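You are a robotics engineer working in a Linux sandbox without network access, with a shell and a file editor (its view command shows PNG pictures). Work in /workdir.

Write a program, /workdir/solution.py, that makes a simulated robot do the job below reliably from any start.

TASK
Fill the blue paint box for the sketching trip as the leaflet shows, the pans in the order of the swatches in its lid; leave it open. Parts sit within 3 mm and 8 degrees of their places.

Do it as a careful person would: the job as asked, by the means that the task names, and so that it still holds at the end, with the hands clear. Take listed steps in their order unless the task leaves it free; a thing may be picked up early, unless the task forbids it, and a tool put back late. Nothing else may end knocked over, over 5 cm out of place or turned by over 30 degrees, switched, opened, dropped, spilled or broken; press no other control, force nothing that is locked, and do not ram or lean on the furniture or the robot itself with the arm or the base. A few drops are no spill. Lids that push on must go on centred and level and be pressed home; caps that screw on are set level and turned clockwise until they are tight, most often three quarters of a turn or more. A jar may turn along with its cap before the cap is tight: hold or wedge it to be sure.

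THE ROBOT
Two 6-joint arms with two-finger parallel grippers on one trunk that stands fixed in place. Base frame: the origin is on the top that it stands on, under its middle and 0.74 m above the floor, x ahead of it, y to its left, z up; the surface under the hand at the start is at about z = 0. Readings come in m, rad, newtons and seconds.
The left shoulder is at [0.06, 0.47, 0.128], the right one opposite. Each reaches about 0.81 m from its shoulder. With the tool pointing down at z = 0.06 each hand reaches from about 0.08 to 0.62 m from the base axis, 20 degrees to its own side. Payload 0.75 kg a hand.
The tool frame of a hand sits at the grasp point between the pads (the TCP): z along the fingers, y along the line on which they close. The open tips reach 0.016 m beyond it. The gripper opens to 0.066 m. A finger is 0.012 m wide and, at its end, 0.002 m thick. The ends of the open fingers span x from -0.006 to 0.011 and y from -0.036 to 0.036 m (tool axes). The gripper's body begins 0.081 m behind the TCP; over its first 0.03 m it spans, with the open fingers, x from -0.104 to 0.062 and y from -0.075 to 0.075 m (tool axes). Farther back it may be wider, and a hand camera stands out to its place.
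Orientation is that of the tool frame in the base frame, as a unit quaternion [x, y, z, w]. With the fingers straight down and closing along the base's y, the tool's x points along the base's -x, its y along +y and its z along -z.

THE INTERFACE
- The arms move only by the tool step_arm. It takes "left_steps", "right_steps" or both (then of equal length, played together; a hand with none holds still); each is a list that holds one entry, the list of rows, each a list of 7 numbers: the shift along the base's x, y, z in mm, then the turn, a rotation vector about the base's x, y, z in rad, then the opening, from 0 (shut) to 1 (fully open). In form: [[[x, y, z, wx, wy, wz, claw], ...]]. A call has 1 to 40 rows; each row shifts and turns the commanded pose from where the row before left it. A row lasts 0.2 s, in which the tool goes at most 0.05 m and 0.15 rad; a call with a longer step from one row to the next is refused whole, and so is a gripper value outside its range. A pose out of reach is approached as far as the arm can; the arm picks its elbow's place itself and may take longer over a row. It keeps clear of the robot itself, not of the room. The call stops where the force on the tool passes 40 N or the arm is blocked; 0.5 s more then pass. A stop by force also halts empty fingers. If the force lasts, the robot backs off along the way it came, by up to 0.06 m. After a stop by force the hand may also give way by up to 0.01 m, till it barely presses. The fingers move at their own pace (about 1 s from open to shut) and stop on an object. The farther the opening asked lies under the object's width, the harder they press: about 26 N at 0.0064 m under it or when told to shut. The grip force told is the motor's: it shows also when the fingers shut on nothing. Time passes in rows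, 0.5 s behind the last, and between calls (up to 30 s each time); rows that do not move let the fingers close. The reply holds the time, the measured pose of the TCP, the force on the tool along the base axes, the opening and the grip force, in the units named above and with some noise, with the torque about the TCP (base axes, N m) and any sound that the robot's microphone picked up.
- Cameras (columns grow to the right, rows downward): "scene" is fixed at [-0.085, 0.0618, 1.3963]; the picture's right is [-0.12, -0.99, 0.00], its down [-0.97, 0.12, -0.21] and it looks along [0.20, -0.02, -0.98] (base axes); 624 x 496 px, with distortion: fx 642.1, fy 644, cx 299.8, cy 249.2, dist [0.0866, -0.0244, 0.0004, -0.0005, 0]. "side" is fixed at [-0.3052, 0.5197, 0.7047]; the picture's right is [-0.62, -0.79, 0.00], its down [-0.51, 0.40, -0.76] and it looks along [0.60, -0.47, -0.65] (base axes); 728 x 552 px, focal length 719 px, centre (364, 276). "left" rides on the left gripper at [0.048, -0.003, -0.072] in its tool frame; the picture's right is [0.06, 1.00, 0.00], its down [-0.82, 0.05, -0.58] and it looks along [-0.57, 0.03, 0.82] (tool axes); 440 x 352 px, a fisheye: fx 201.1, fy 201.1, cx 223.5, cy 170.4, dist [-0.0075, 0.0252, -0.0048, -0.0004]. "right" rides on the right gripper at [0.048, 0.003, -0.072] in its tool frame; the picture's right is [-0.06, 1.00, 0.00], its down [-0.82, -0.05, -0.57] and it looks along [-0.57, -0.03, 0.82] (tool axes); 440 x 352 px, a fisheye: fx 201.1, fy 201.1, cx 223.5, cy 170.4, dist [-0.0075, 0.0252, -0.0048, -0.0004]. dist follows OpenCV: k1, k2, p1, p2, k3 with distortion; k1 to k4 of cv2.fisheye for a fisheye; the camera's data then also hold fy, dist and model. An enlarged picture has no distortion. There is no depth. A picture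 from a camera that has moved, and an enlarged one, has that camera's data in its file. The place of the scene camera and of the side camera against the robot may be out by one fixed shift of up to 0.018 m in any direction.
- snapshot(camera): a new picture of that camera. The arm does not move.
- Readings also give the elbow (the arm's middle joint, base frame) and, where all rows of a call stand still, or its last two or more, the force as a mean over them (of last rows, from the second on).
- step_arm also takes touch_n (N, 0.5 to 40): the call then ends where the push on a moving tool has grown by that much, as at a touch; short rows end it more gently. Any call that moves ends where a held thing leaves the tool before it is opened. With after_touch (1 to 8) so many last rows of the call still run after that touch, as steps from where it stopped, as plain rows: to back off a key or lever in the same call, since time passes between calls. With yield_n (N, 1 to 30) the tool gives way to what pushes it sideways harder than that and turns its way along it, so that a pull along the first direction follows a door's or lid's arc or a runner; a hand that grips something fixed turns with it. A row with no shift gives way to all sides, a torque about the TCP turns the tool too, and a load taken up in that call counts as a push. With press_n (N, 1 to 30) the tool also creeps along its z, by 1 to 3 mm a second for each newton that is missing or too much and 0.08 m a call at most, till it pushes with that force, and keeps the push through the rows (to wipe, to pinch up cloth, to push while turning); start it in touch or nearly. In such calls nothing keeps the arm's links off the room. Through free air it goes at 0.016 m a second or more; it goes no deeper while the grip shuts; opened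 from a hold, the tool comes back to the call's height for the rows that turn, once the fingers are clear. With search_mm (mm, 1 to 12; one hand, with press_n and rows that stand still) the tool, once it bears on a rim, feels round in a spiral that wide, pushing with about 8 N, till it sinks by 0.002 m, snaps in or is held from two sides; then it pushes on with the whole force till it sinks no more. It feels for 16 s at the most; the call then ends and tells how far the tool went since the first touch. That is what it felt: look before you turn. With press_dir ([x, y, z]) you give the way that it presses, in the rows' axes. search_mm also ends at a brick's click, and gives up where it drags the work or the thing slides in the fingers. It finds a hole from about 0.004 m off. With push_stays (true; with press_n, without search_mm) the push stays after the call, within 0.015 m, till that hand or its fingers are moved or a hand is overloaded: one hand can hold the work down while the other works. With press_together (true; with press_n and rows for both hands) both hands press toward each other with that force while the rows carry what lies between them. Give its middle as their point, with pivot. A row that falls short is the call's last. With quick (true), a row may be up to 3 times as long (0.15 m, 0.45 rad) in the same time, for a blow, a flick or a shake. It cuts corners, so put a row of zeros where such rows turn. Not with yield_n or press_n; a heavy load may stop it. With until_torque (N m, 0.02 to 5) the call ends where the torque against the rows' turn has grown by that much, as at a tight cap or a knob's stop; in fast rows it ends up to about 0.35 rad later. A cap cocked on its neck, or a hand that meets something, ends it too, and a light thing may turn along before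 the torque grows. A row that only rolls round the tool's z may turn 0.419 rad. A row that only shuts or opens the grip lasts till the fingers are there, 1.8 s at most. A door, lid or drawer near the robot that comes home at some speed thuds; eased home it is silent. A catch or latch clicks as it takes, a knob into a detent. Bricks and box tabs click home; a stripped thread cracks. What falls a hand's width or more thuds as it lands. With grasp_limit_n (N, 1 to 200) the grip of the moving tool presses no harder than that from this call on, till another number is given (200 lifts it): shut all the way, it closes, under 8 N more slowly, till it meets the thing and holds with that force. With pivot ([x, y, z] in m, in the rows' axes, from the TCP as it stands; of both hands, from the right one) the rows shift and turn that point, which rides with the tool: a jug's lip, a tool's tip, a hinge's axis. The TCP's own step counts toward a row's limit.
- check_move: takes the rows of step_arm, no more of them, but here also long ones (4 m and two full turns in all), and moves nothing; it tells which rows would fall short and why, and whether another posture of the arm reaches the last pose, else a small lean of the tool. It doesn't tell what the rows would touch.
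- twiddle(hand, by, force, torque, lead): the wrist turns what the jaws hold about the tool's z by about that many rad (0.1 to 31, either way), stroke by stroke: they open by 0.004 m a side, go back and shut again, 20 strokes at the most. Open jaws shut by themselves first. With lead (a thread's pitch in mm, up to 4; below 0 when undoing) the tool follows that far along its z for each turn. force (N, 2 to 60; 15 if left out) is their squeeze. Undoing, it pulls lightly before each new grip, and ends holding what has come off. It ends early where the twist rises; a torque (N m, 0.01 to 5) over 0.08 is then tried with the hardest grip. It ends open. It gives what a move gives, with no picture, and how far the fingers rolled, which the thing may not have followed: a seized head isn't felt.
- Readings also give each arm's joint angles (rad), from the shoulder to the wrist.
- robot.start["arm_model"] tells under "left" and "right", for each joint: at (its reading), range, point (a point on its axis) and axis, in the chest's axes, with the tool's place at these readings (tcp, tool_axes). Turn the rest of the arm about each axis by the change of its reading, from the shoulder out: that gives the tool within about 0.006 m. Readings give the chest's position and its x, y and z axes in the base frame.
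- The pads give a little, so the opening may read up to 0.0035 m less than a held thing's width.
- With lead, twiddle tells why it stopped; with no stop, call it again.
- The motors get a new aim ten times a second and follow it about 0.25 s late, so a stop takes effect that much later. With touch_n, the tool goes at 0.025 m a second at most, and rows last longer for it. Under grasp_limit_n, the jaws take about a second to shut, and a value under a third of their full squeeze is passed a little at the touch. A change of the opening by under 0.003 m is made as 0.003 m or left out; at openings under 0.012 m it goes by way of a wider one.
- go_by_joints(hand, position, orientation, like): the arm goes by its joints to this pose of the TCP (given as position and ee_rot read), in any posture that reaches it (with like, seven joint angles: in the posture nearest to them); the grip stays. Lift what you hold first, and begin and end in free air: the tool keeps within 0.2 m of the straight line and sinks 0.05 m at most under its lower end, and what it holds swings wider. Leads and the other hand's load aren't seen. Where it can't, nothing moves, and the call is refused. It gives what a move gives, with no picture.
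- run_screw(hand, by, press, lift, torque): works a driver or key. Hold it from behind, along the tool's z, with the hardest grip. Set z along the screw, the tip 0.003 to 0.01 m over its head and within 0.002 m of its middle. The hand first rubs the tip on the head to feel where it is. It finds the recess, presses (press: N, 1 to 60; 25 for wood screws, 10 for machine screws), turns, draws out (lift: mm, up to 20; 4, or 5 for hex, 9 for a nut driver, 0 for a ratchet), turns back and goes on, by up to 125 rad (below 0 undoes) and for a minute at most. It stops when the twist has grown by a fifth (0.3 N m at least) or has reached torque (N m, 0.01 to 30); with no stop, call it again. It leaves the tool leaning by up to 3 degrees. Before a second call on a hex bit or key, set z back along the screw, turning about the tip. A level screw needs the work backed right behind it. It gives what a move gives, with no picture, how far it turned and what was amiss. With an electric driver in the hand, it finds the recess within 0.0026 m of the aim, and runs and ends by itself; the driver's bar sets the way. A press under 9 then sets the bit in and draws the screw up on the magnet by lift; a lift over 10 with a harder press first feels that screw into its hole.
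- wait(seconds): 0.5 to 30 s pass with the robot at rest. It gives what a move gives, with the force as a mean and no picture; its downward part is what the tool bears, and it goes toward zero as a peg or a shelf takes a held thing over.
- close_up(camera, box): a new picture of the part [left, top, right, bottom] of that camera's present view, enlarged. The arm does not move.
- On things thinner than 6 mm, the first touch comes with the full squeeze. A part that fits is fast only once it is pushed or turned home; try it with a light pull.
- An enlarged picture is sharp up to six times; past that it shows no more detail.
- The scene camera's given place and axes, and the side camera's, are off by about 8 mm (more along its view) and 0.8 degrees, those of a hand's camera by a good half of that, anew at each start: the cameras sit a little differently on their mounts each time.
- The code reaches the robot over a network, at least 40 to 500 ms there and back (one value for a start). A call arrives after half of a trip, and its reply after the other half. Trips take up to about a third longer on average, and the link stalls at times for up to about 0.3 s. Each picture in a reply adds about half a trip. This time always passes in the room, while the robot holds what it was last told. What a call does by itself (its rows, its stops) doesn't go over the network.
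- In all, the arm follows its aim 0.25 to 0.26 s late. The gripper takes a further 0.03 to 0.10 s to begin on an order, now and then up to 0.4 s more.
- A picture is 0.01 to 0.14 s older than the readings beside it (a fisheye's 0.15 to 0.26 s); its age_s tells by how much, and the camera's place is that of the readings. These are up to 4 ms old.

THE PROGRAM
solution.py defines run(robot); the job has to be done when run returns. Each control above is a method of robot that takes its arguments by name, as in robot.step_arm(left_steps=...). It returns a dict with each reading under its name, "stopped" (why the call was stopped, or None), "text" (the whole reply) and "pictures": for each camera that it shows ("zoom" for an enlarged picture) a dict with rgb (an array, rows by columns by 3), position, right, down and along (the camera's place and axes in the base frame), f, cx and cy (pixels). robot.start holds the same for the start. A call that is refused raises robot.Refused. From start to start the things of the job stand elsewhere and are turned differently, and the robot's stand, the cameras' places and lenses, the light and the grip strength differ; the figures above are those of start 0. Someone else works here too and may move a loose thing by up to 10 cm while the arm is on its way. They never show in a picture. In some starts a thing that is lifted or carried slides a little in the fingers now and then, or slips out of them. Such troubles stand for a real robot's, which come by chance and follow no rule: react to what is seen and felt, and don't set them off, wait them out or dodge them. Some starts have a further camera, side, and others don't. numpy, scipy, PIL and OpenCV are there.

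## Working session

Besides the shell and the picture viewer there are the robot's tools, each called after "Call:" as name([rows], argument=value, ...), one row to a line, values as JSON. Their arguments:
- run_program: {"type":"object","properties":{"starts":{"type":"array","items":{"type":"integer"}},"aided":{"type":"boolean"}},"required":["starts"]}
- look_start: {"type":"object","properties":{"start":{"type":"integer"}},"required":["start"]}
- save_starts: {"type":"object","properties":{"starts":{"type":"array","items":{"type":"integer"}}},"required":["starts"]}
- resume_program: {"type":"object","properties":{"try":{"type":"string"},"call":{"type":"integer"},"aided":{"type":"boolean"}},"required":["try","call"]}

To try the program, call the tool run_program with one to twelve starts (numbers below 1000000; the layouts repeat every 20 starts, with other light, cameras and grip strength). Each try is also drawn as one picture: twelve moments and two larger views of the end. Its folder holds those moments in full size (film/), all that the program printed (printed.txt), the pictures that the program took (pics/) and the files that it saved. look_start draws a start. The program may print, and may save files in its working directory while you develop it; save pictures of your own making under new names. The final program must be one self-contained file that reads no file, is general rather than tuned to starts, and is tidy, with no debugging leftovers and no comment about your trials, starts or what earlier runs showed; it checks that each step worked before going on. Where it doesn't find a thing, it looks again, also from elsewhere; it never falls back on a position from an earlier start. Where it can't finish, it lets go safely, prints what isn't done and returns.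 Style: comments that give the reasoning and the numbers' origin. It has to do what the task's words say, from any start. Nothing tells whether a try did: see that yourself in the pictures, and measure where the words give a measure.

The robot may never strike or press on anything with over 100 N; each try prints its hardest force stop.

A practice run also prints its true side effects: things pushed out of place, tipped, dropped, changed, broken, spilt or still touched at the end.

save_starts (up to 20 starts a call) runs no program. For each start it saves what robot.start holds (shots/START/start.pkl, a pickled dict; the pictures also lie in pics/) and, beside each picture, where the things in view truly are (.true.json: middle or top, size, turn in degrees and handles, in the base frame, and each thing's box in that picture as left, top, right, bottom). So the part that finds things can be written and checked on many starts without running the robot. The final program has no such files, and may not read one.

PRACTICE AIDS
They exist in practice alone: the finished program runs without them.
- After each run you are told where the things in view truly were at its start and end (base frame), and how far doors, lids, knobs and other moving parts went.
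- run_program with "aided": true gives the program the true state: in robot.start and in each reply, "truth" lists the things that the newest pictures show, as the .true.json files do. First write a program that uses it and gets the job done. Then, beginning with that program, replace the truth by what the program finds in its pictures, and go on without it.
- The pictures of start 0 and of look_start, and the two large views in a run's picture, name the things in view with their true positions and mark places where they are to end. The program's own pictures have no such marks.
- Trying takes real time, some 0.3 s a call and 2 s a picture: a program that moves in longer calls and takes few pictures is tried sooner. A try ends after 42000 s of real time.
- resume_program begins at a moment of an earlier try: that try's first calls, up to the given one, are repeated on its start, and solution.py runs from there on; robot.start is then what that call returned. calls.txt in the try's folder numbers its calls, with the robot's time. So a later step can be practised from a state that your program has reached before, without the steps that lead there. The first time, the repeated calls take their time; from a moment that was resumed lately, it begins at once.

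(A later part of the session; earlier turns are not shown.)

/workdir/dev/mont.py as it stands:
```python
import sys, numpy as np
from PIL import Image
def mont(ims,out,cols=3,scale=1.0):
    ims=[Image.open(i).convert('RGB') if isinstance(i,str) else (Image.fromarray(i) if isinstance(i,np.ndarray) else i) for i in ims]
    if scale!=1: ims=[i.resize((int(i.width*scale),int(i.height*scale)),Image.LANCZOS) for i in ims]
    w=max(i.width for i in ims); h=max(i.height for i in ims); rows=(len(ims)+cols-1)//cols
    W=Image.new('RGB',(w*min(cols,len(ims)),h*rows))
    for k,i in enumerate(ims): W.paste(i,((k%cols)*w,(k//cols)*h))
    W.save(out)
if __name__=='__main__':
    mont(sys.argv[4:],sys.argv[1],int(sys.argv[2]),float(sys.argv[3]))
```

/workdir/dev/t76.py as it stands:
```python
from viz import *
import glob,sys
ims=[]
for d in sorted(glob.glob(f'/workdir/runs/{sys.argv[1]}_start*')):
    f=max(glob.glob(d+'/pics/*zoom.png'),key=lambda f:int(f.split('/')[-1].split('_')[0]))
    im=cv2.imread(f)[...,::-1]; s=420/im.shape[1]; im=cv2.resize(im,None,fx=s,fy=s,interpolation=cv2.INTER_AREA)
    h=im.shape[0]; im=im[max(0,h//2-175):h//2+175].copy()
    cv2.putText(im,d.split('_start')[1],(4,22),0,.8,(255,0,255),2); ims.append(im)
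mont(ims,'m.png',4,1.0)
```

Call:
run_program(starts=[233,234,235,236,237,238,239,240])

```text
start 233: the program ran to its end; ended at 948 s after 629 calls; force stops 0; side effects: none; picture: runs/041_start233/film.png
truly, at the start (base frame, m): blue paint box middle [0.183, -0.033, 0.008], turned -103.0 degrees; large yellow paint pan middle [0.139, 0.27, 0.006], turned -106.0 degrees; large orange paint pan middle [0.172, 0.153, 0.006], turned -130.0 degrees; large red paint pan middle [0.359, 0.095, 0.006], turned 140.0 degrees; large pink paint pan middle [0.314, 0.277, 0.006], turned 20.0 degrees; large purple paint pan middle [0.361, 0.366, 0.006], turned 66.0 degrees; large blue paint pan middle [0.061, 0.304, 0.006], turned 158.0 degrees; large teal paint pan middle [0.106, 0.173, 0.006], turned 164.0 degrees; large green paint pan middle [0.276, 0.38, 0.006], turned -41.0 degrees; large beige paint pan middle [0.258, 0.249, 0.006], turned 99.0 degrees; large brown paint pan middle [0.042, 0.248, 0.006], turned -69.0 degrees; large grey paint pan middle [0.366, 0.175, 0.006], turned -101.0 degrees; large black paint pan middle [0.246, 0.135, 0.006], turned 7.0 degrees; little water cup middle [0.027, -0.21, 0.011], turned -7.0 degrees; little water cup middle [0.009, -0.285, 0.011], turned 127.0 degrees; blotting block middle [0.264, -0.356, 0.01], turned 110.0 degrees
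truly, at the end (base frame, m): blue paint box middle [0.183, -0.032, 0.008], turned -102.0 degrees; large yellow paint pan middle [0.252, 0.045, 0.018], turned 78.0 degrees; large orange paint pan middle [0.247, 0.022, 0.018], turned 78.0 degrees; large red paint pan middle [0.241, -0.002, 0.018], turned -103.0 degrees; large pink paint pan middle [0.236, -0.025, 0.018], turned -102.0 degrees; large purple paint pan middle [0.23, -0.048, 0.018], turned -103.0 degrees; large blue paint pan middle [0.226, -0.072, 0.018], turned -103.0 degrees; large teal paint pan middle [0.205, 0.056, 0.018], turned -102.0 degrees; large green paint pan middle [0.2, 0.033, 0.018], turned 78.0 degrees; large beige paint pan middle [0.195, 0.009, 0.018], turned -102.0 degrees; large brown paint pan middle [0.189, -0.014, 0.018], turned 77.0 degrees; large grey paint pan middle [0.184, -0.038, 0.018], turned 78.0 degrees; large black paint pan middle [0.179, -0.062, 0.018], turned -103.0 degrees; little water cup middle [0.171, -0.111, 0.017], turned -58.0 degrees; little water cup middle [0.213, -0.121, 0.017], turned 25.0 degrees; blotting block middle [0.125, -0.075, 0.018], turned 78.0 degrees
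water cup 2: it isn't seen in the fingers
The paint box is filled.

start 234: the program ran to its end; ended at 894 s after 591 calls; force stops 0; side effects: none; picture: runs/041_start234/film.png
truly, at the start (base frame, m): blue paint box middle [0.213, -0.006, 0.008], turned -88.0 degrees; large yellow paint pan middle [0.194, 0.384, 0.006], turned 51.0 degrees; large orange paint pan middle [0.084, 0.01, 0.006], turned -12.0 degrees; large red paint pan middle [0.34, 0.123, 0.006], turned -99.0 degrees; large pink paint pan middle [0.37, 0.195, 0.006], turned 34.0 degrees; large purple paint pan middle [0.199, 0.236, 0.006], turned -12.0 degrees; large blue paint pan middle [0.221, 0.154, 0.006], turned 153.0 degrees; large teal paint pan middle [0.072, 0.092, 0.006], turned -122.0 degrees; large green paint pan middle [0.323, 0.255, 0.006], turned -175.0 degrees; large beige paint pan middle [0.319, 0.206, 0.006], turned -121.0 degrees; large brown paint pan middle [0.064, 0.274, 0.006], turned -1.0 degrees; large grey paint pan middle [0.401, 0.381, 0.006], turned 151.0 degrees; large black paint pan middle [0.164, 0.313, 0.006], turned 157.0 degrees; little water cup middle [-0.031, -0.2, 0.011], turned -71.0 degrees; little water cup middle [0.346, -0.238, 0.011], turned -71.0 degrees; blotting block middle [-0.016, -0.106, 0.01], turned 43.0 degrees
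truly, at the end (base frame, m): blue paint box middle [0.212, -0.006, 0.008], turned -88.0 degrees; large yellow paint pan middle [0.259, 0.086, 0.018], turned -88.0 degrees; large orange paint pan middle [0.26, 0.062, 0.018], turned -88.0 degrees; large red paint pan middle [0.261, 0.038, 0.018], turned 92.0 degrees; large pink paint pan middle [0.262, 0.014, 0.018], turned -88.0 degrees; large purple paint pan middle [0.262, -0.009, 0.018], turned 92.0 degrees; large blue paint pan middle [0.263, -0.034, 0.018], turned -88.0 degrees; large teal paint pan middle [0.211, 0.084, 0.018], turned 92.0 degrees; large green paint pan middle [0.212, 0.06, 0.018], turned 92.0 degrees; large beige paint pan middle [0.213, 0.037, 0.018], turned 92.0 degrees; large brown paint pan middle [0.214, 0.013, 0.018], turned 92.0 degrees; large grey paint pan middle [0.215, -0.011, 0.018], turned 92.0 degrees; large black paint pan middle [0.215, -0.035, 0.018], turned 92.0 degrees; little water cup middle [0.22, -0.085, 0.017], turned -99.0 degrees; little water cup middle [0.263, -0.084, 0.017], turned -162.0 degrees; blotting block middle [0.166, -0.061, 0.018], turned -88.0 degrees
The paint box is filled.

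start 235: the program ran to its end; ended at 920 s after 605 calls; force stops 0; side effects: none; picture: runs/041_start235/film.png
truly, at the start (base frame, m): blue paint box middle [0.211, -0.021, 0.008], turned -87.0 degrees; large yellow paint pan middle [0.425, 0.274, 0.006], turned 97.0 degrees; large orange paint pan middle [0.187, 0.15, 0.006], turned -58.0 degrees; large red paint pan middle [0.369, 0.381, 0.006], turned -69.0 degrees; large pink paint pan middle [0.149, 0.285, 0.006], turned -34.0 degrees; large purple paint pan middle [0.11, 0.172, 0.006], turned 6.0 degrees; large blue paint pan middle [0.32, 0.329, 0.006], turned -128.0 degrees; large teal paint pan middle [-0.029, 0.19, 0.006], turned 169.0 degrees; large green paint pan middle [0.161, 0.353, 0.006], turned 13.0 degrees; large beige paint pan middle [0.09, 0.027, 0.006], turned -74.0 degrees; large brown paint pan middle [0.4, 0.139, 0.006], turned -10.0 degrees; large grey paint pan middle [0.357, 0.212, 0.006], turned 77.0 degrees; large black paint pan middle [0.313, 0.15, 0.006], turned 168.0 degrees; little water cup middle [0.358, -0.199, 0.011], turned -171.0 degrees; little water cup middle [0.064, -0.11, 0.011], turned 131.0 degrees; blotting block middle [0.137, -0.281, 0.01], turned 2.0 degrees
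truly, at the end (base frame, m): blue paint box middle [0.211, -0.021, 0.008], turned -86.0 degrees; large yellow paint pan middle [0.255, 0.072, 0.018], turned -86.0 degrees; large orange paint pan middle [0.257, 0.048, 0.018], turned 94.0 degrees; large red paint pan middle [0.258, 0.024, 0.018], turned 94.0 degrees; large pink paint pan middle [0.26, 0.0, 0.018], turned -86.0 degrees; large purple paint pan middle [0.262, -0.024, 0.018], turned -87.0 degrees; large blue paint pan middle [0.263, -0.048, 0.018], turned -86.0 degrees; large teal paint pan middle [0.207, 0.069, 0.018], turned -86.0 degrees; large green paint pan middle [0.209, 0.045, 0.018], turned -86.0 degrees; large beige paint pan middle [0.211, 0.021, 0.018], turned -86.0 degrees; large brown paint pan middle [0.212, -0.003, 0.018], turned 94.0 degrees; large grey paint pan middle [0.214, -0.027, 0.018], turned -86.0 degrees; large black paint pan middle [0.215, -0.051, 0.018], turned -86.0 degrees; little water cup middle [0.264, -0.097, 0.017], turned 106.0 degrees; little water cup middle [0.221, -0.101, 0.017], turned 135.0 degrees; blotting block middle [0.167, -0.078, 0.018], turned 94.0 degrees
The paint box is filled.

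start 236: the program ran to its end; ended at 1143 s after 608 calls; force stops 0; side effects: none; picture: runs/041_start236/film.png
truly, at the start (base frame, m): blue paint box middle [0.288, -0.041, 0.008], turned -95.0 degrees; large yellow paint pan middle [0.356, 0.25, 0.006], turned -8.0 degrees; large orange paint pan middle [0.283, 0.367, 0.006], turned -177.0 degrees; large red paint pan middle [0.404, 0.385, 0.006], turned 12.0 degrees; large pink paint pan middle [0.38, 0.123, 0.006], turned -15.0 degrees; large purple paint pan middle [0.252, 0.219, 0.006], turned 112.0 degrees; large blue paint pan middle [0.212, 0.38, 0.006], turned 115.0 degrees; large teal paint pan middle [0.335, 0.158, 0.006], turned 91.0 degrees; large green paint pan middle [0.231, 0.128, 0.006], turned -42.0 degrees; large beige paint pan middle [0.451, 0.248, 0.006], turned 138.0 degrees; large brown paint pan middle [0.12, 0.317, 0.006], turned -95.0 degrees; large grey paint pan middle [0.281, 0.271, 0.006], turned 30.0 degrees; large black paint pan middle [0.431, 0.187, 0.006], turned 124.0 degrees; little water cup middle [0.479, -0.366, 0.011], turned 162.0 degrees; little water cup middle [0.224, -0.392, 0.011], turned 60.0 degrees; blotting block middle [0.403, -0.214, 0.01], turned 68.0 degrees
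truly, at the end (base frame, m): blue paint box middle [0.287, -0.037, 0.008], turned -95.0 degrees; large yellow paint pan middle [0.345, 0.047, 0.018], turned 85.0 degrees; large orange paint pan middle [0.343, 0.024, 0.018], turned 85.0 degrees; large red paint pan middle [0.341, 0.0, 0.018], turned 85.0 degrees; large pink paint pan middle [0.338, -0.024, 0.018], turned -96.0 degrees; large purple paint pan middle [0.337, -0.048, 0.018], turned -95.0 degrees; large blue paint pan middle [0.334, -0.072, 0.018], turned -96.0 degrees; large teal paint pan middle [0.297, 0.052, 0.018], turned -95.0 degrees; large green paint pan middle [0.295, 0.028, 0.018], turned 84.0 degrees; large beige paint pan middle [0.293, 0.004, 0.018], turned -95.0 degrees; large brown paint pan middle [0.291, -0.019, 0.018], turned 85.0 degrees; large grey paint pan middle [0.289, -0.044, 0.018], turned 85.0 degrees; large black paint pan middle [0.287, -0.067, 0.018], turned 85.0 degrees; little water cup middle [0.284, -0.118, 0.017], turned 128.0 degrees; little water cup middle [0.328, -0.122, 0.017], turned -35.0 degrees; blotting block middle [0.235, -0.087, 0.018], turned 84.0 degrees
The paint box is filled.

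start 237: the program ran to its end; ended at 1006 s after 631 calls; force stops 0; side effects: none; picture: runs/041_start237/film.png
truly, at the start (base frame, m): blue paint box middle [0.231, -0.045, 0.008], turned -91.0 degrees; large yellow paint pan middle [0.389, 0.198, 0.006], turned -17.0 degrees; large orange paint pan middle [0.435, 0.337, 0.006], turned 132.0 degrees; large red paint pan middle [0.136, 0.202, 0.006], turned 149.0 degrees; large pink paint pan middle [0.255, 0.23, 0.006], turned -116.0 degrees; large purple paint pan middle [0.289, 0.375, 0.006], turned 92.0 degrees; large blue paint pan middle [0.336, 0.253, 0.006], turned 130.0 degrees; large teal paint pan middle [0.485, 0.293, 0.006], turned 14.0 degrees; large green paint pan middle [0.271, 0.307, 0.006], turned 143.0 degrees; large beige paint pan middle [0.191, 0.106, 0.006], turned 85.0 degrees; large brown paint pan middle [0.444, 0.145, 0.006], turned 2.0 degrees; large grey paint pan middle [0.347, 0.143, 0.006], turned -48.0 degrees; large black paint pan middle [0.338, 0.319, 0.006], turned -52.0 degrees; little water cup middle [0.256, -0.399, 0.011], turned -106.0 degrees; little water cup middle [0.409, -0.395, 0.011], turned 171.0 degrees; blotting block middle [0.454, -0.308, 0.01], turned 149.0 degrees
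truly, at the end (base frame, m): blue paint box middle [0.23, -0.04, 0.008], turned -92.0 degrees; large yellow paint pan middle [0.282, 0.048, 0.018], turned 88.0 degrees; large orange paint pan middle [0.282, 0.024, 0.018], turned -92.0 degrees; large red paint pan middle [0.281, 0.0, 0.018], turned -92.0 degrees; large pink paint pan middle [0.281, -0.024, 0.018], turned 88.0 degrees; large purple paint pan middle [0.28, -0.048, 0.018], turned 88.0 degrees; large blue paint pan middle [0.279, -0.072, 0.018], turned -92.0 degrees; large teal paint pan middle [0.235, 0.05, 0.018], turned -92.0 degrees; large green paint pan middle [0.234, 0.026, 0.018], turned 88.0 degrees; large beige paint pan middle [0.233, 0.002, 0.018], turned 88.0 degrees; large brown paint pan middle [0.233, -0.022, 0.018], turned -92.0 degrees; large grey paint pan middle [0.232, -0.046, 0.018], turned -92.0 degrees; large black paint pan middle [0.23, -0.07, 0.018], turned -92.0 degrees; little water cup middle [0.276, -0.122, 0.017], turned 163.0 degrees; little water cup middle [0.231, -0.119, 0.017], turned 134.0 degrees; blotting block middle [0.181, -0.092, 0.018], turned 88.0 degrees
paint pan 2: it isn't where it was seen
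The paint box is filled.

start 238: the program ran to its end; ended at 866 s after 623 calls; force stops 0; side effects: none; picture: runs/041_start238/film.png
truly, at the start (base frame, m): blue paint box middle [0.309, -0.054, 0.008], turned -93.0 degrees; large yellow paint pan middle [0.27, 0.194, 0.006], turned 115.0 degrees; large orange paint pan middle [0.466, 0.079, 0.006], turned -93.0 degrees; large red paint pan middle [0.324, 0.173, 0.006], turned -73.0 degrees; large pink paint pan middle [0.412, 0.216, 0.006], turned 152.0 degrees; large purple paint pan middle [0.174, -0.033, 0.006], turned 94.0 degrees; large blue paint pan middle [0.484, 0.12, 0.006], turned -117.0 degrees; large teal paint pan middle [0.39, 0.284, 0.006], turned -63.0 degrees; large green paint pan middle [0.289, 0.347, 0.006], turned 163.0 degrees; large beige paint pan middle [0.474, 0.214, 0.006], turned -56.0 degrees; large brown paint pan middle [0.196, 0.124, 0.006], turned 41.0 degrees; large grey paint pan middle [0.128, 0.238, 0.006], turned 19.0 degrees; large black paint pan middle [0.53, 0.253, 0.006], turned -80.0 degrees; little water cup middle [0.516, -0.4, 0.011], turned 63.0 degrees; little water cup middle [0.441, -0.281, 0.011], turned -161.0 degrees; blotting block middle [0.263, -0.403, 0.01], turned -126.0 degrees
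truly, at the end (base frame, m): blue paint box middle [0.309, -0.052, 0.008], turned -93.0 degrees; large yellow paint pan middle [0.363, 0.035, 0.018], turned -93.0 degrees; large orange paint pan middle [0.362, 0.011, 0.018], turned -93.0 degrees; large red paint pan middle [0.361, -0.013, 0.018], turned -93.0 degrees; large pink paint pan middle [0.36, -0.037, 0.018], turned -93.0 degrees; large purple paint pan middle [0.358, -0.061, 0.018], turned -93.0 degrees; large blue paint pan middle [0.357, -0.084, 0.018], turned -93.0 degrees; large teal paint pan middle [0.315, 0.038, 0.018], turned 87.0 degrees; large green paint pan middle [0.314, 0.014, 0.018], turned -93.0 degrees; large beige paint pan middle [0.312, -0.01, 0.018], turned 87.0 degrees; large brown paint pan middle [0.311, -0.034, 0.018], turned 87.0 degrees; large grey paint pan middle [0.31, -0.058, 0.018], turned 87.0 degrees; large black paint pan middle [0.31, -0.082, 0.018], turned -93.0 degrees; little water cup middle [0.309, -0.133, 0.017], turned 30.0 degrees; little water cup middle [0.354, -0.135, 0.017], turned 105.0 degrees; blotting block middle [0.259, -0.104, 0.018], turned 87.0 degrees
paint pan 5: it isn't where it was seen
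The paint box is filled.

start 239: the program ran to its end; ended at 1008 s after 631 calls; force stops 0; side effects: none; picture: runs/041_start239/film.png
truly, at the start (base frame, m): blue paint box middle [0.26, 0.01, 0.008], turned -90.0 degrees; large yellow paint pan middle [0.141, 0.273, 0.006], turned 79.0 degrees; large orange paint pan middle [0.368, 0.197, 0.006], turned -79.0 degrees; large red paint pan middle [0.068, 0.234, 0.006], turned -165.0 degrees; large pink paint pan middle [0.231, 0.239, 0.006], turned 117.0 degrees; large purple paint pan middle [0.243, 0.305, 0.006], turned -157.0 degrees; large blue paint pan middle [0.426, 0.234, 0.006], turned 73.0 degrees; large teal paint pan middle [0.17, 0.178, 0.006], turned 116.0 degrees; large green paint pan middle [0.135, 0.026, 0.006], turned -24.0 degrees; large beige paint pan middle [0.17, 0.321, 0.006], turned 140.0 degrees; large brown paint pan middle [0.32, 0.197, 0.006], turned -4.0 degrees; large grey paint pan middle [0.376, 0.303, 0.006], turned -161.0 degrees; large black paint pan middle [0.125, 0.134, 0.006], turned 89.0 degrees; little water cup middle [0.389, -0.149, 0.011], turned -176.0 degrees; little water cup middle [0.405, -0.23, 0.011], turned 54.0 degrees; blotting block middle [0.125, -0.114, 0.01], turned -171.0 degrees
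truly, at the end (base frame, m): blue paint box middle [0.259, 0.011, 0.008], turned -90.0 degrees; large yellow paint pan middle [0.309, 0.102, 0.018], turned -90.0 degrees; large orange paint pan middle [0.309, 0.078, 0.018], turned 90.0 degrees; large red paint pan middle [0.309, 0.054, 0.018], turned 90.0 degrees; large pink paint pan middle [0.309, 0.029, 0.018], turned -90.0 degrees; large purple paint pan middle [0.309, 0.006, 0.018], turned 90.0 degrees; large blue paint pan middle [0.31, -0.018, 0.018], turned -90.0 degrees; large teal paint pan middle [0.261, 0.101, 0.018], turned -90.0 degrees; large green paint pan middle [0.261, 0.078, 0.018], turned 90.0 degrees; large beige paint pan middle [0.261, 0.054, 0.018], turned 90.0 degrees; large brown paint pan middle [0.261, 0.03, 0.018], turned -90.0 degrees; large grey paint pan middle [0.261, 0.006, 0.018], turned 90.0 degrees; large black paint pan middle [0.261, -0.018, 0.018], turned 91.0 degrees; little water cup middle [0.264, -0.068, 0.017], turned 155.0 degrees; little water cup middle [0.307, -0.069, 0.017], turned -36.0 degrees; blotting block middle [0.212, -0.043, 0.018], turned -90.0 degrees
paint pan 12: it isn't where it was seen
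paint pan 12: it isn't where it was seen
The paint box is filled.

start 240: the program ran to its end; ended at 1033 s after 621 calls; force stops 0; side effects: none; picture: runs/041_start240/film.png
truly, at the start (base frame, m): blue paint box middle [0.314, -0.035, 0.008], turned -89.0 degrees; large yellow paint pan middle [0.189, 0.063, 0.006], turned 73.0 degrees; large orange paint pan middle [0.147, 0.331, 0.006], turned 47.0 degrees; large red paint pan middle [0.251, 0.278, 0.006], turned 68.0 degrees; large pink paint pan middle [0.085, 0.253, 0.006], turned -174.0 degrees; large purple paint pan middle [0.363, 0.329, 0.006], turned 67.0 degrees; large blue paint pan middle [0.368, 0.249, 0.006], turned -129.0 degrees; large teal paint pan middle [0.278, 0.156, 0.006], turned 118.0 degrees; large green paint pan middle [0.279, 0.221, 0.006], turned 80.0 degrees; large beige paint pan middle [0.058, 0.138, 0.006], turned 64.0 degrees; large brown paint pan middle [0.464, 0.144, 0.006], turned -142.0 degrees; large grey paint pan middle [0.413, 0.291, 0.006], turned -94.0 degrees; large black paint pan middle [0.392, 0.146, 0.006], turned 129.0 degrees; little water cup middle [0.146, -0.07, 0.011], turned 39.0 degrees; little water cup middle [0.43, -0.362, 0.011], turned 175.0 degrees; blotting block middle [0.216, -0.277, 0.01], turned -99.0 degrees
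truly, at the end (base frame, m): blue paint box middle [0.314, -0.038, 0.008], turned -89.0 degrees; large yellow paint pan middle [0.363, 0.053, 0.018], turned -89.0 degrees; large orange paint pan middle [0.363, 0.029, 0.018], turned -89.0 degrees; large red paint pan middle [0.363, 0.005, 0.018], turned -89.0 degrees; large pink paint pan middle [0.364, -0.019, 0.018], turned -89.0 degrees; large purple paint pan middle [0.364, -0.043, 0.018], turned -89.0 degrees; large blue paint pan middle [0.364, -0.067, 0.018], turned -89.0 degrees; large teal paint pan middle [0.315, 0.052, 0.018], turned -89.0 degrees; large green paint pan middle [0.315, 0.029, 0.018], turned -89.0 degrees; large beige paint pan middle [0.315, 0.005, 0.018], turned -89.0 degrees; large brown paint pan middle [0.316, -0.019, 0.018], turned 91.0 degrees; large grey paint pan middle [0.316, -0.044, 0.018], turned -90.0 degrees; large black paint pan middle [0.316, -0.067, 0.018], turned -89.0 degrees; little water cup middle [0.32, -0.118, 0.017], turned 10.0 degrees; little water cup middle [0.363, -0.117, 0.017], turned 87.0 degrees; blotting block middle [0.267, -0.093, 0.018], turned 91.0 degrees
The paint box is filled.
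```

```bash
cd /workdir/dev && python3 t76.py 041 && cp m.png end_041.png && ls ../runs/041_start233 && ls ../runs/041_start233/pics | wc -l && sed -n 440,500p ../runs/041_start233/calls.txt | cut -c1-220
```

```text
calls.txt
film
film.png
pics
printed.txt
solution.py
374
440 654.3 s wait
441 654.4 s close_up
442 655.5 s step_arm
443 657.1 s step_arm
444 658.2 s wait
445 658.3 s close_up
446 658.5 s close_up
447 661.5 s step_arm
448 662.6 s wait
449 662.7 s close_up
450 664.1 s step_arm
451 665.1 s step_arm
452 666.1 s step_arm
453 667.1 s step_arm
454 667.9 s step_arm
455 669.7 s step_arm
456 674.1 s step_arm
457 675.3 s wait
458 675.4 s close_up
459 675.6 s close_up
460 676.7 s step_arm
461 677.7 s step_arm
462 678.7 s step_arm
463 679.7 s step_arm
464 681.9 s step_arm
465 685.9 s step_arm
466 686.9 s step_arm
467 688.0 s wait
468 688.1 s close_up
469 689.3 s wait
470 692.9 s step_arm
471 694.1 s step_arm
472 695.3 s step_arm
473 696.3 s step_arm
474 697.3 s step_arm
475 702.5 s step_arm
476 702.6 s snapshot
477 703.1 s close_up
478 703.4 s close_up
479 705.3 s close_up
480 707.2 s close_up
481 709.1 s close_up
482 711.0 s close_up
483 712.9 s close_up
484 714.7 s close_up
485 716.5 s close_up
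486 718.3 s close_up
487 720.1 s close_up
488 721.9 s close_up
489 723.7 s close_up
490 730.0 s step_arm
491 731.1 s wait
492 731.2 s close_up
493 732.8 s step_arm
494 733.8 s step_arm
495 734.8 s step_arm
496 735.8 s step_arm
497 737.8 s step_arm
498 741.5 s step_arm
499 742.6 s wait
500 742.7 s close_up
```

View /workdir/dev/end_041.png

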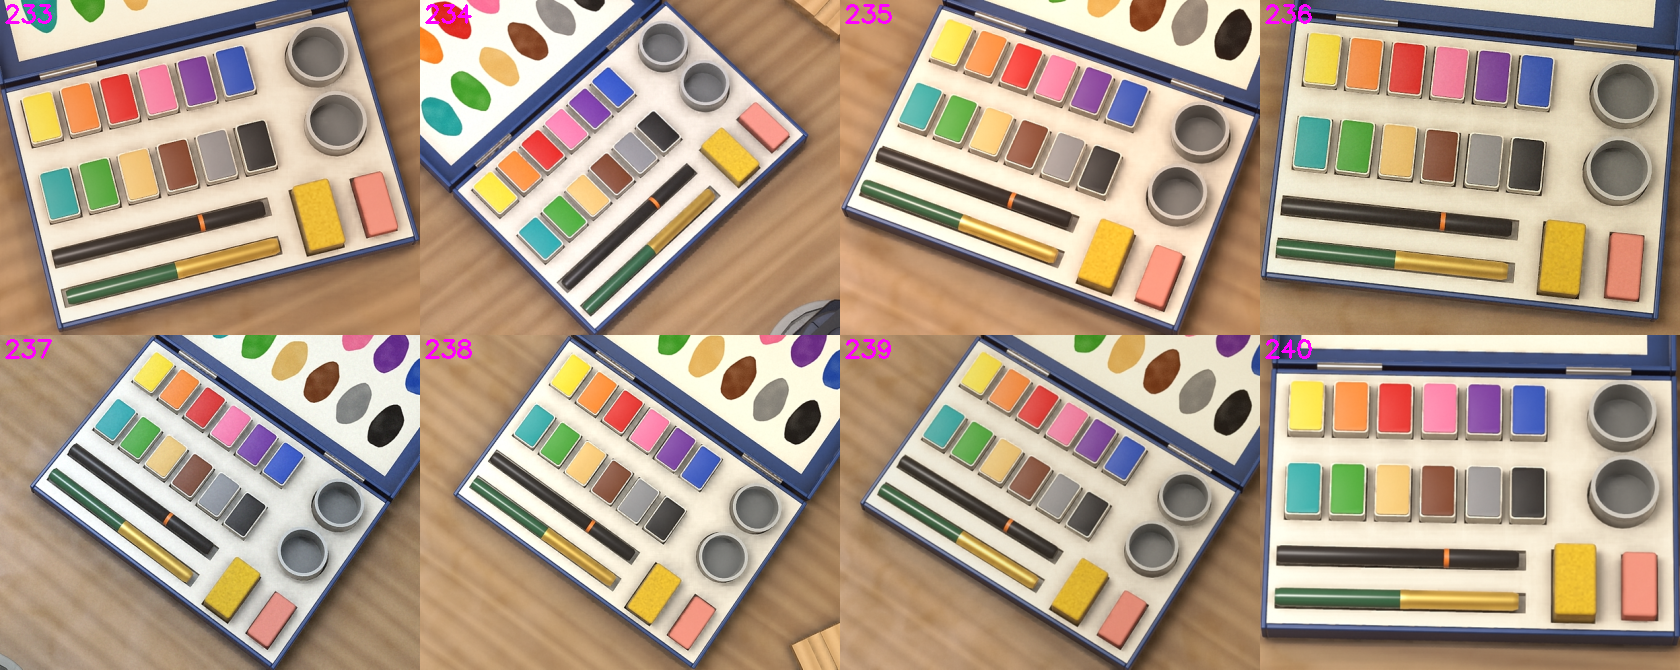

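```bash
cd /workdir && ls runs/041_start233/pics | grep png | sort -n | tail -90 | tr '\n' ' '; echo; grep -n "isn't seen in the fingers" -B40 -A25 solution.py | head -150
```

```text
310_zoom.png 314_zoom.png 315_zoom.png 319_zoom.png 328_zoom.png 329_zoom.png 339_zoom.png 343_zoom.png 344_zoom.png 347_zoom.png 357_zoom.png 358_zoom.png 367_zoom.png 371_zoom.png 372_zoom.png 375_zoom.png 386_zoom.png 387_zoom.png 398_zoom.png 402_zoom.png 403_zoom.png 406_zoom.png 417_zoom.png 418_zoom.png 430_zoom.png 434_zoom.png 435_zoom.png 438_zoom.png 448_zoom.png 449_zoom.png 458_zoom.png 462_zoom.png 463_zoom.png 468_zoom.png 476_zoom.png 477_zoom.png 486_zoom.png 491_zoom.png 492_zoom.png 495_zoom.png 504_zoom.png 505_zoom.png 514_zoom.png 523_scene.png 524_zoom.png 525_zoom.png 526_zoom.png 527_zoom.png 528_zoom.png 529_zoom.png 530_zoom.png 531_zoom.png 532_zoom.png 533_zoom.png 534_zoom.png 535_zoom.png 536_zoom.png 539_zoom.png 548_zoom.png 549_zoom.png 558_zoom.png 562_zoom.png 563_zoom.png 566_zoom.png 574_zoom.png 575_zoom.png 584_zoom.png 588_zoom.png 589_zoom.png 592_zoom.png 600_zoom.png 601_zoom.png 612_zoom.png 616_zoom.png 617_zoom.png 620_zoom.png 629_zoom.png 632_zoom.png 644_scene.png 645_zoom.png 646_zoom.png 649_zoom.png 659_zoom.png 662_zoom.png 676_scene.png 677_zoom.png 678_zoom.png 679_scene.png 680_zoom.png 681_zoom.png 
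1657-            return False
1658-        find.pose = fit.pose if on_box else upright(fit.pose, fit.pose[2, 3])
1659-        find.shape, find.score = shape, max(find.score, 1.0)
1660-        # The scene camera also saw the swatches, so its colour stands unless this one is clearly another.
1661-        # On the box, there is no wood in sight by which to balance it.
1662-        colour = colour_at(view, apply(fit.pose, PATCH + UP * shape.size[2]))
1663-        mismatch = min(paint_mismatch(colour, find.colour), paint_mismatch(find.colour, colour))
1664-        if not on_box and colour.any() and mismatch > OTHER_COLOUR:
1665-            find.colour = colour
1666-        return True
1667-
1668-    def take(self, arm, find, hold):
1669-        shape, T = find.shape, find.pose @ hold
1670-        self.grips_tried.append((arm, T))
1671-        arm.asked_opening = shape.width(hold) + 2 * FINGER_GAP
1672-        above = shape.size[2] - shape.tip_height + 5
1673-        arm.descend(T, (above + 6, above, above / 2, 1))
1674-        for _ in range(4):
1675-            miss = arm.miss(T)
1676-            if abs(miss[2]) < 1.1 and norm(miss[:2]) < 2.5:
1677-                break
1678-            arm.descend(T, (0,))
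1679-            if min(miss[2], arm.miss(T)[2]) > 4:
1680-                raise Trouble("the fingers don't get down to it")
1681-        arm.grip(shape, find.pose)
1682-        if not arm.holds():
1683-            self.room.mistakes.append(find)
1684-            raise Trouble("the fingers missed it")
1685-        self.room.finds = [other for other in self.room.finds if norm(other.pose[:2, 3] - find.pose[:2, 3]) > 12]
1686-
1687-    def measure_hold(self, arm, sunk=-np.inf):
1688-        """See how the part really sits in the fingers, since it may slide there."""
1689-        arm.settle()
1690-        if not arm.holds():
1691-            raise Trouble("it slipped out")
1692-        shape, guess = arm.held, arm.held_pose()
1693-        view = arm.look(apply(guess, shape.corners(5)))
1694-        view.hidden[:] = 0
1695-        fit = shape.measure(view, guess, [1 if shape.long else 3, 3, 3, 0.06, 0.06, 0.04], arm.held_size(), sunk)
1696-        if fit.share < 0.45:
1697:            raise Trouble("it isn't seen in the fingers")
1698-        arm.hold = inv(fit.pose) @ view.tool
1699-
1700-    # ----- putting in
1701-
1702-    def sight_box(self, arm, part):
1703-        """The box's pose as this hand sees it near a pocket, free of the arm's errors. None if it has gone."""
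1704-        box = self.room.box
1705-        tip = apply(inv(box) @ arm.tool(), TIP[:3, 3])
1706-        if part.shape.long:
1707-            # The nearly shut fingers hide all edges that run across the groove, except near the box's end.
1708-            ahead = np.sign((inv(box) @ arm.tool())[0, 0]) * 72 - tip[0]
1709-            vantage = raised(moved(arm.tool(), ahead * box[:3, 0]), BOX_TOP + 28)
1710-            if self.ease(arm, vantage) > -0.2:
1711-                arm.move((raised(arm.tool(), BOX_TOP + 28), SLOW), (vantage, SLOW))
1712-                tip[0] += ahead
1713-        view = arm.look(apply(box @ pose((*tip[:2], 0)), block_corners((-65, 0, 65), (-80, 0, 80), (0,))))
1714-        near = Find(arm.held, arm.held_pose()) if arm.held else Find(part.shape, box @ part.seat)
1715-        for thing in self.room.placed_things() + [near]:
1716-            corners = apply(thing.pose, thing.shape.corners(1.5))
1717-            view.hide(np.c_[corners[:, :2], np.maximum(corners[:, 2], BOX_TOP)])
1718-        # Calibrated, the arm knows the box's height and tilt better than the few edges in sight do.
1719-        pale, edges, spread = paleness(view), self.room.box_edges(), [3, 3, 0.3, 0.002, 0.002, 0.02]
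1720-        fit = best_fit(fit_edges(view, pale, edges, box, box, spread, reaches)
1721-                       for reaches in ((3, 2), (8, 5, 3, 2), (20, 12, 6, 3, 2)))
1722-        if fit.share < 0.6 or fit.count < 30:
```

```bash
cd /workdir/dev && cat > t90.py <<'E'
from viz import *
d='/workdir/runs/041_start233/pics/'
ims=[]
for n in ['486_zoom','491_zoom','492_zoom','495_zoom','504_zoom','505_zoom','514_zoom','523_scene','524_zoom','539_zoom','548_zoom','549_zoom','558_zoom','562_zoom','563_zoom','566_zoom']:
    im=cv2.imread(d+n+'.png')[...,::-1]; s=400/max(im.shape[:2]); im=cv2.resize(im,None,fx=s,fy=s,interpolation=cv2.INTER_AREA)
    c=np.zeros((400,400,3),np.uint8); c[:im.shape[0],:im.shape[1]]=im
    cv2.putText(c,n,(4,22),0,.7,(255,0,255),2); ims.append(c)
mont(ims,'m233.png',4,1.0)
E
python3 t90.py; sed -n 1722,1947p ../solution.py
```

```text
        if fit.share < 0.6 or fit.count < 30:
            return None
        self.room.box = upright(fit.pose, BOX_TOP)
        return fit.pose

    def insert(self, arm, part, box, turn, corner):
        """Put the held part into its pocket; False if it doesn't go in.

        The pockets leave half a millimetre a side and the arm lands within two. So the part comes
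        down tilted and off centre, dips its low corner in and slides that into the pocket's corner.
        """
        shape = part.shape

        def tool_at(height, shift, tilt=1.0):
            return box @ part.entering(corner, height, shift, tilt) @ flat(0, 0, 0, turn) @ arm.hold

        def foot():
            return apply(inv(box @ part.mouth) @ arm.held_pose(), shape.foot())

        def lowest():
            return foot()[:, 2].min()

        start = -shape.offset
        if norm(arm.miss(tool_at(HOVER_HEIGHT, start))) > 20:
            self.travel(arm, tool_at(HOVER_HEIGHT, start))
        arm.descend(tool_at(0, start), (10, 6, 3))
        for height in (2.5, 2, 2):
            if abs(foot().mean(0)[:2] - start * np.array(corner)).max() < 1.3:
                break
            arm.descend(tool_at(0, start), (height,))
        height = -shape.dip
        for _ in range(3):
            arm.move((tool_at(height, start), CREEP))
            if not 0.6 * height < lowest() < 3:       # it is in, or it has met something on the insert
                break
        if lowest() > -0.5:
            return False
        # Sliding on past the wall would push the box and lift the part, so only an axis that lags goes farther.
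        shift, height = np.full(2, SLIDE + 0.5), height - shape.sink
        arm.move((tool_at(height + 0.75 * shape.sink, SLIDE), 2), (tool_at(height, shift), 2), touching=True)
        for _ in range(3):
            lagging = foot().mean(0)[:2] * corner < -0.2
            if not lagging.any() or (shape.sink and lowest() < -shape.fall - 1.7):
                break
            shift += 2.5 * lagging
            height -= max(0, lowest() + shape.dip)
            arm.move((tool_at(height, shift), 2), touching=True)
        if shape.sink:
            height = min(height, max(lowest() - 2.5, -shape.depth - 1))
        arm.move((tool_at(height, shift - 2, shape.last_tilt), 2), touching=True)
        if shape.long:
            return lowest() < -2
        if 1.5 - shape.depth < lowest() < -0.3:
            arm.move((tool_at(height - shape.depth - lowest(), shift - 3, 0), 2), touching=True)
        # Had it stayed on the rim, it would have been pushed up in the fingers, which the readings don't show.
        self.measure_hold(arm, sunk=shape.depth)
        return foot()[:, 2].mean() < -2 and foot()[:, 2].max() < -0.8

    def put_in(self, arm, part):
        """Carry the held part to its pocket and leave it there. False if this hold won't do."""
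        for _ in range(3):
            ease, turn, corner = self.way_in(arm, part, arm.hold)
            if ease < -0.1:
                break
            hover = self.room.box @ part.entering(corner, HOVER_HEIGHT, 0) @ flat(0, 0, 0, turn) @ arm.hold
            if norm(arm.miss(hover)) > 30:
                self.travel(arm, hover)
            self.measure_hold(arm)
            if (arm.hold @ TIP)[2, 3] < part.shape.tip_height - 2.3:
                break       # the fingers would land on the insert first
            box = self.sight_box(arm, part)
            if box is None:
                self.find_box()
                continue
            done = self.insert(arm, part, box, turn, corner)
            if done:
                arm.release()
            arm.lift(24)
            if done:
                return True
            part.failures.append((arm, corner))
        return False

    def sits(self, arm, part, T):
        """Whether a part that this hand's camera sees at T sits in its pocket.

        It is measured to half a millimetre; on the rim, its middle is higher by 2.5 mm at least.
        """
        box = self.sight_box(arm, part)
        error = inv((self.room.box if box is None else box) @ part.seat) @ T
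        return norm(error[:2, 3]) < 2.2 and abs(error[2, 3]) < 2.5 and tilt_of(error) < 5 * DEG

    def seated(self, arm, part):
        """Look whether the part that the arm has just let go of sits in its pocket."""
        if part.shape.long:
            self.find_box()
            if not self.room.in_place([part]):
                raise Trouble("it doesn't lie in its groove")
            return True
        seat = self.room.box @ part.seat
        view = arm.look(apply(seat, part.shape.corners(7)))
        fit = part.shape.measure(view, seat, [3, 3, 3, 0.08, 0.08, 0.03], sunk=part.shape.depth)
        if fit.share < 0.55:
            raise Trouble("it isn't seen in its pocket")
        if self.sits(arm, part, fit.pose):
            return True
        self.room.finds.append(Find(part.shape, fit.pose, 2.0, part.colour))
        return False

    def set_down(self, arm, part):
        """Leave the held part on a bare place from which it can be taken to its pocket."""
        shape, hold = arm.held.laid_down(arm.hold)
        for point in self.room.bare_places(np.hypot(*shape.size[:2]) / 2 + 14)[:40]:
            for yaw in np.arange(8) * 45 * DEG:
                find = Find(shape, flat(*point, yaw), colour=part.colour)
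                T = find.pose @ hold
                if self.ease(arm, T, self.room.things(0.5)) > 0.5 and self.plan(part, find)[2]:
                    self.travel(arm, moved(T, UP * 20))
                    arm.descend(T, (10, 4, -1))
                    arm.release()
                    self.room.finds.append(find)
                    return
        raise Trouble("there is no bare place to set it down")

    # ----- the whole

    def bring(self, part):
        """One attempt at a step of the leaflet."""
        if not self.all_found(part):
            self.survey()
            if self.vain_searches < VAIN_SEARCHES and not self.all_found(part):
                self.search(part)
        find = self.match(part)
        if find is None:
            self.room.mistakes.clear()       # one of them may be the part after all
            raise Trouble("it can't be found")
        # How high it lies on the box, and so what is in the fingers' way, only shows from close by.
        shape, on_box = find.shape, self.room.on_box(find)
        arm, hold, _ = self.plan(part, find, only_look=on_box)
        if not self.inspect(arm, find, hold):
            self.room.mistakes.append(find)
            raise Trouble("it isn't where it was seen")
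        if self.match(part) is not find or find.shape is not shape:
            return
        if on_box:
            if shape is part.shape and not shape.long and self.sits(arm, part, find.pose):
                part.placed = True
                self.room.finds.remove(find)
                return
            hold = self.plan(part, find, [arm])[1]
            self.travel(arm, moved(find.pose @ hold, UP * LOOK_HEIGHT))
        if part.colour is None:
            part.colour = find.colour
        self.take(arm, find, hold)
        if shape is part.shape and self.put_in(arm, part):
            part.placed = self.seated(arm, part)
        else:
            self.set_down(arm, part)

    def clear_hands(self, part):
        """Leave nothing between the fingers: set it down on the table, or if that fails, let go where it is."""
        for arm in self.arms:
            try:
                arm.settle()
                if arm.holds():
                    self.set_down(arm, part)
            except self.troubles as trouble:
                print(f"{part.name}: {trouble}")
            if arm.held:
                self.persist(arm.release)

    def complete(self, part):
        """Attempt a step till the part sits, with a new look at the table after each trouble."""
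        troubled = False
        for _ in range(ATTEMPTS):
            try:
                if troubled or not self.room.finds:
                    self.survey()
                troubled = False
                self.bring(part)
            except self.troubles as trouble:
                print(f"{part.name}: {trouble}")
                troubled = True
                self.clear_hands(part)
            if part.placed:
                return

    def persist(self, step, *arguments):
        """Carry out a step that can simply be begun again, three times at most."""
        for _ in range(2):
            try:
                return step(*arguments)
            except self.troubles as trouble:
                print(f"Trying again: {trouble}")
        return step(*arguments)

    def run(self):
        for arm in self.arms:
            self.persist(arm.bend_elbow)
        self.persist(self.find_box)
        for arm in self.arms:
            self.persist(self.calibrate, arm)
        self.room.read_swatches()
        for part in self.room.parts:
            self.complete(part)
        # A part may have been knocked out since; what looks doubtful from above gets a closer look.
        self.persist(self.find_box)
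        placed = [part for part in self.room.parts if part.placed]
        good = self.room.in_place(placed)
        for part in placed:
            if part not in good:
                part.placed = False
                self.room.finds = [Find(part.shape, self.room.box @ part.seat, 2.0, part.colour)]
                self.complete(part)
        for arm in self.arms:
            self.persist(self.park, arm)


def run(robot):
    job = Job(robot)
    try:
        job.run()
    except job.troubles as trouble:
        print(f"Stopping: {trouble}")
    missing = [part.name for part in job.room.waiting()]
    print("Not in place: " + ", ".join(missing) if missing else "The paint box is filled.")
```

View /workdir/dev/m233.png

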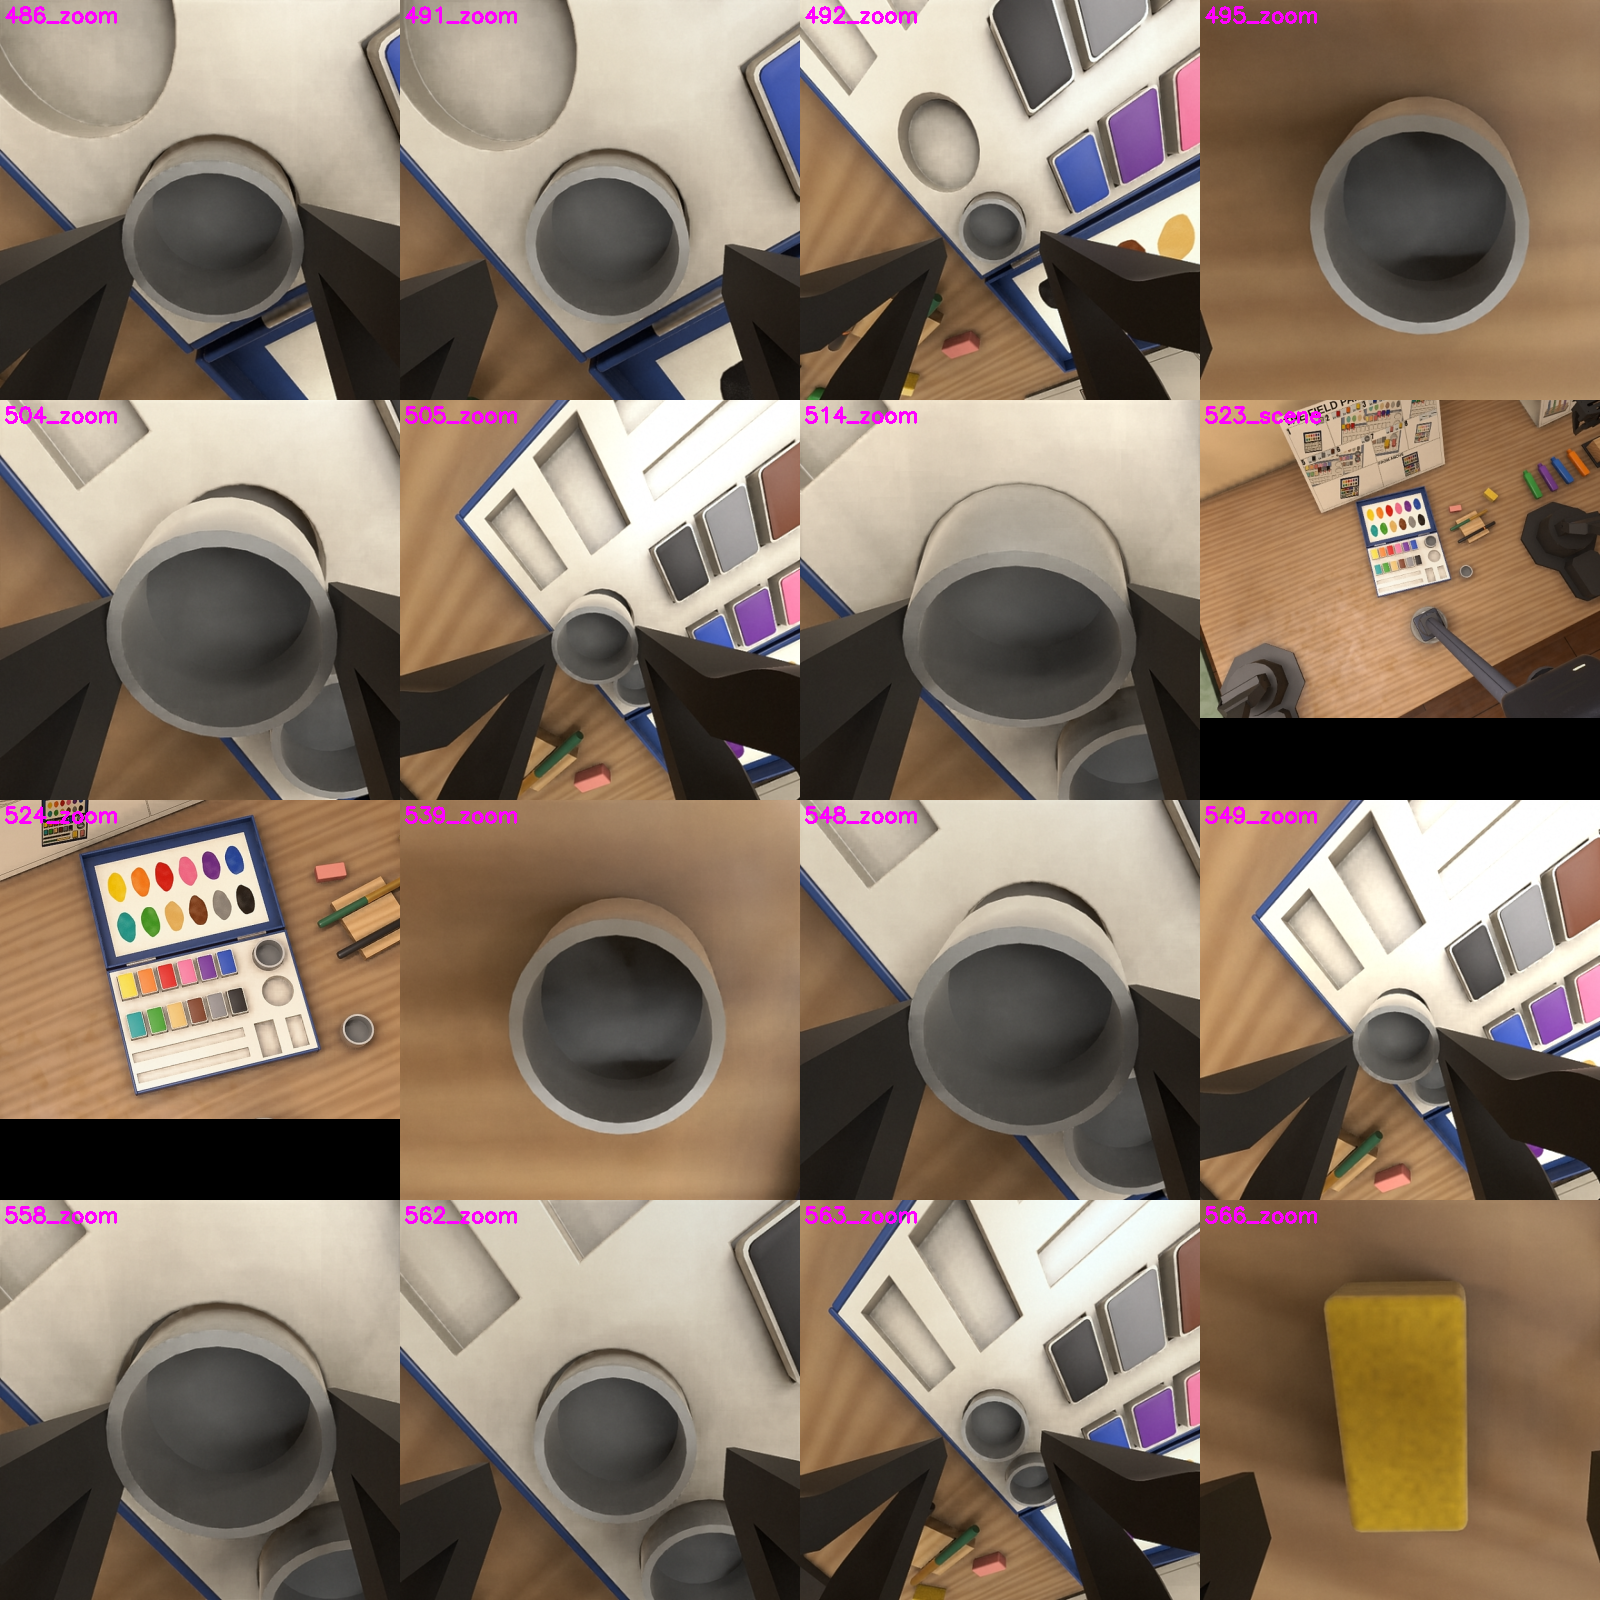

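```bash
cd /workdir && md5sum solution.py runs/041_start233/solution.py runs/040_start221/solution.py 2>&1; grep -nE "^(import|from) " solution.py; echo '--- file access / truth / trial talk:'; grep -nEi "open\(|imread|imwrite|np\.(load|save)|pickle|truth|\bstart [0-9]|trial|earlier run|debug|todo" solution.py; echo '--- prints:'; grep -n "print(" solution.py; python3 -m pyflakes solution.py 2>&1 | head; for d in runs/040_start* runs/041_start*; do echo "$d: $(grep -v '^truly' $d/printed.txt | tr '\n' '|' | cut -c1-200)"; done
```

```text
6ffc13b22d2726a53b9d9ba0fa50b854  solution.py
6ffc13b22d2726a53b9d9ba0fa50b854  runs/041_start233/solution.py
6ffc13b22d2726a53b9d9ba0fa50b854  runs/040_start221/solution.py
10:import cv2
11:import numpy as np
12:from scipy.optimize import least_squares, linear_sum_assignment
13:from scipy.spatial.transform import Rotation
--- file access / truth / trial talk:
--- prints:
1889:                print(f"{part.name}: {trouble}")
1903:                print(f"{part.name}: {trouble}")
1915:                print(f"Trying again: {trouble}")
1945:        print(f"Stopping: {trouble}")
1947:    print("Not in place: " + ", ".join(missing) if missing else "The paint box is filled.")
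python3.13: No module named pyflakes
runs/040_start221: The paint box is filled.|
runs/040_start222: The paint box is filled.|
runs/040_start223: The paint box is filled.|
runs/040_start224: paint pan 4: it isn't where it was seen|paint pan 4: it isn't where it was seen|The paint box is filled.|
runs/040_start225: The paint box is filled.|
runs/040_start226: The paint box is filled.|
runs/040_start227: The paint box is filled.|
runs/040_start228: The paint box is filled.|
runs/040_start229: paint pan 9: it isn't where it was seen|The paint box is filled.|
runs/040_start230: The paint box is filled.|
runs/040_start231: The paint box is filled.|
runs/040_start232: The paint box is filled.|
runs/041_start233: water cup 2: it isn't seen in the fingers|The paint box is filled.|
runs/041_start234: The paint box is filled.|
runs/041_start235: The paint box is filled.|
runs/041_start236: The paint box is filled.|
runs/041_start237: paint pan 2: it isn't where it was seen|The paint box is filled.|
runs/041_start238: paint pan 5: it isn't where it was seen|The paint box is filled.|
runs/041_start239: paint pan 12: it isn't where it was seen|paint pan 12: it isn't where it was seen|The paint box is filled.|
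runs/041_start240: The paint box is filled.|
```

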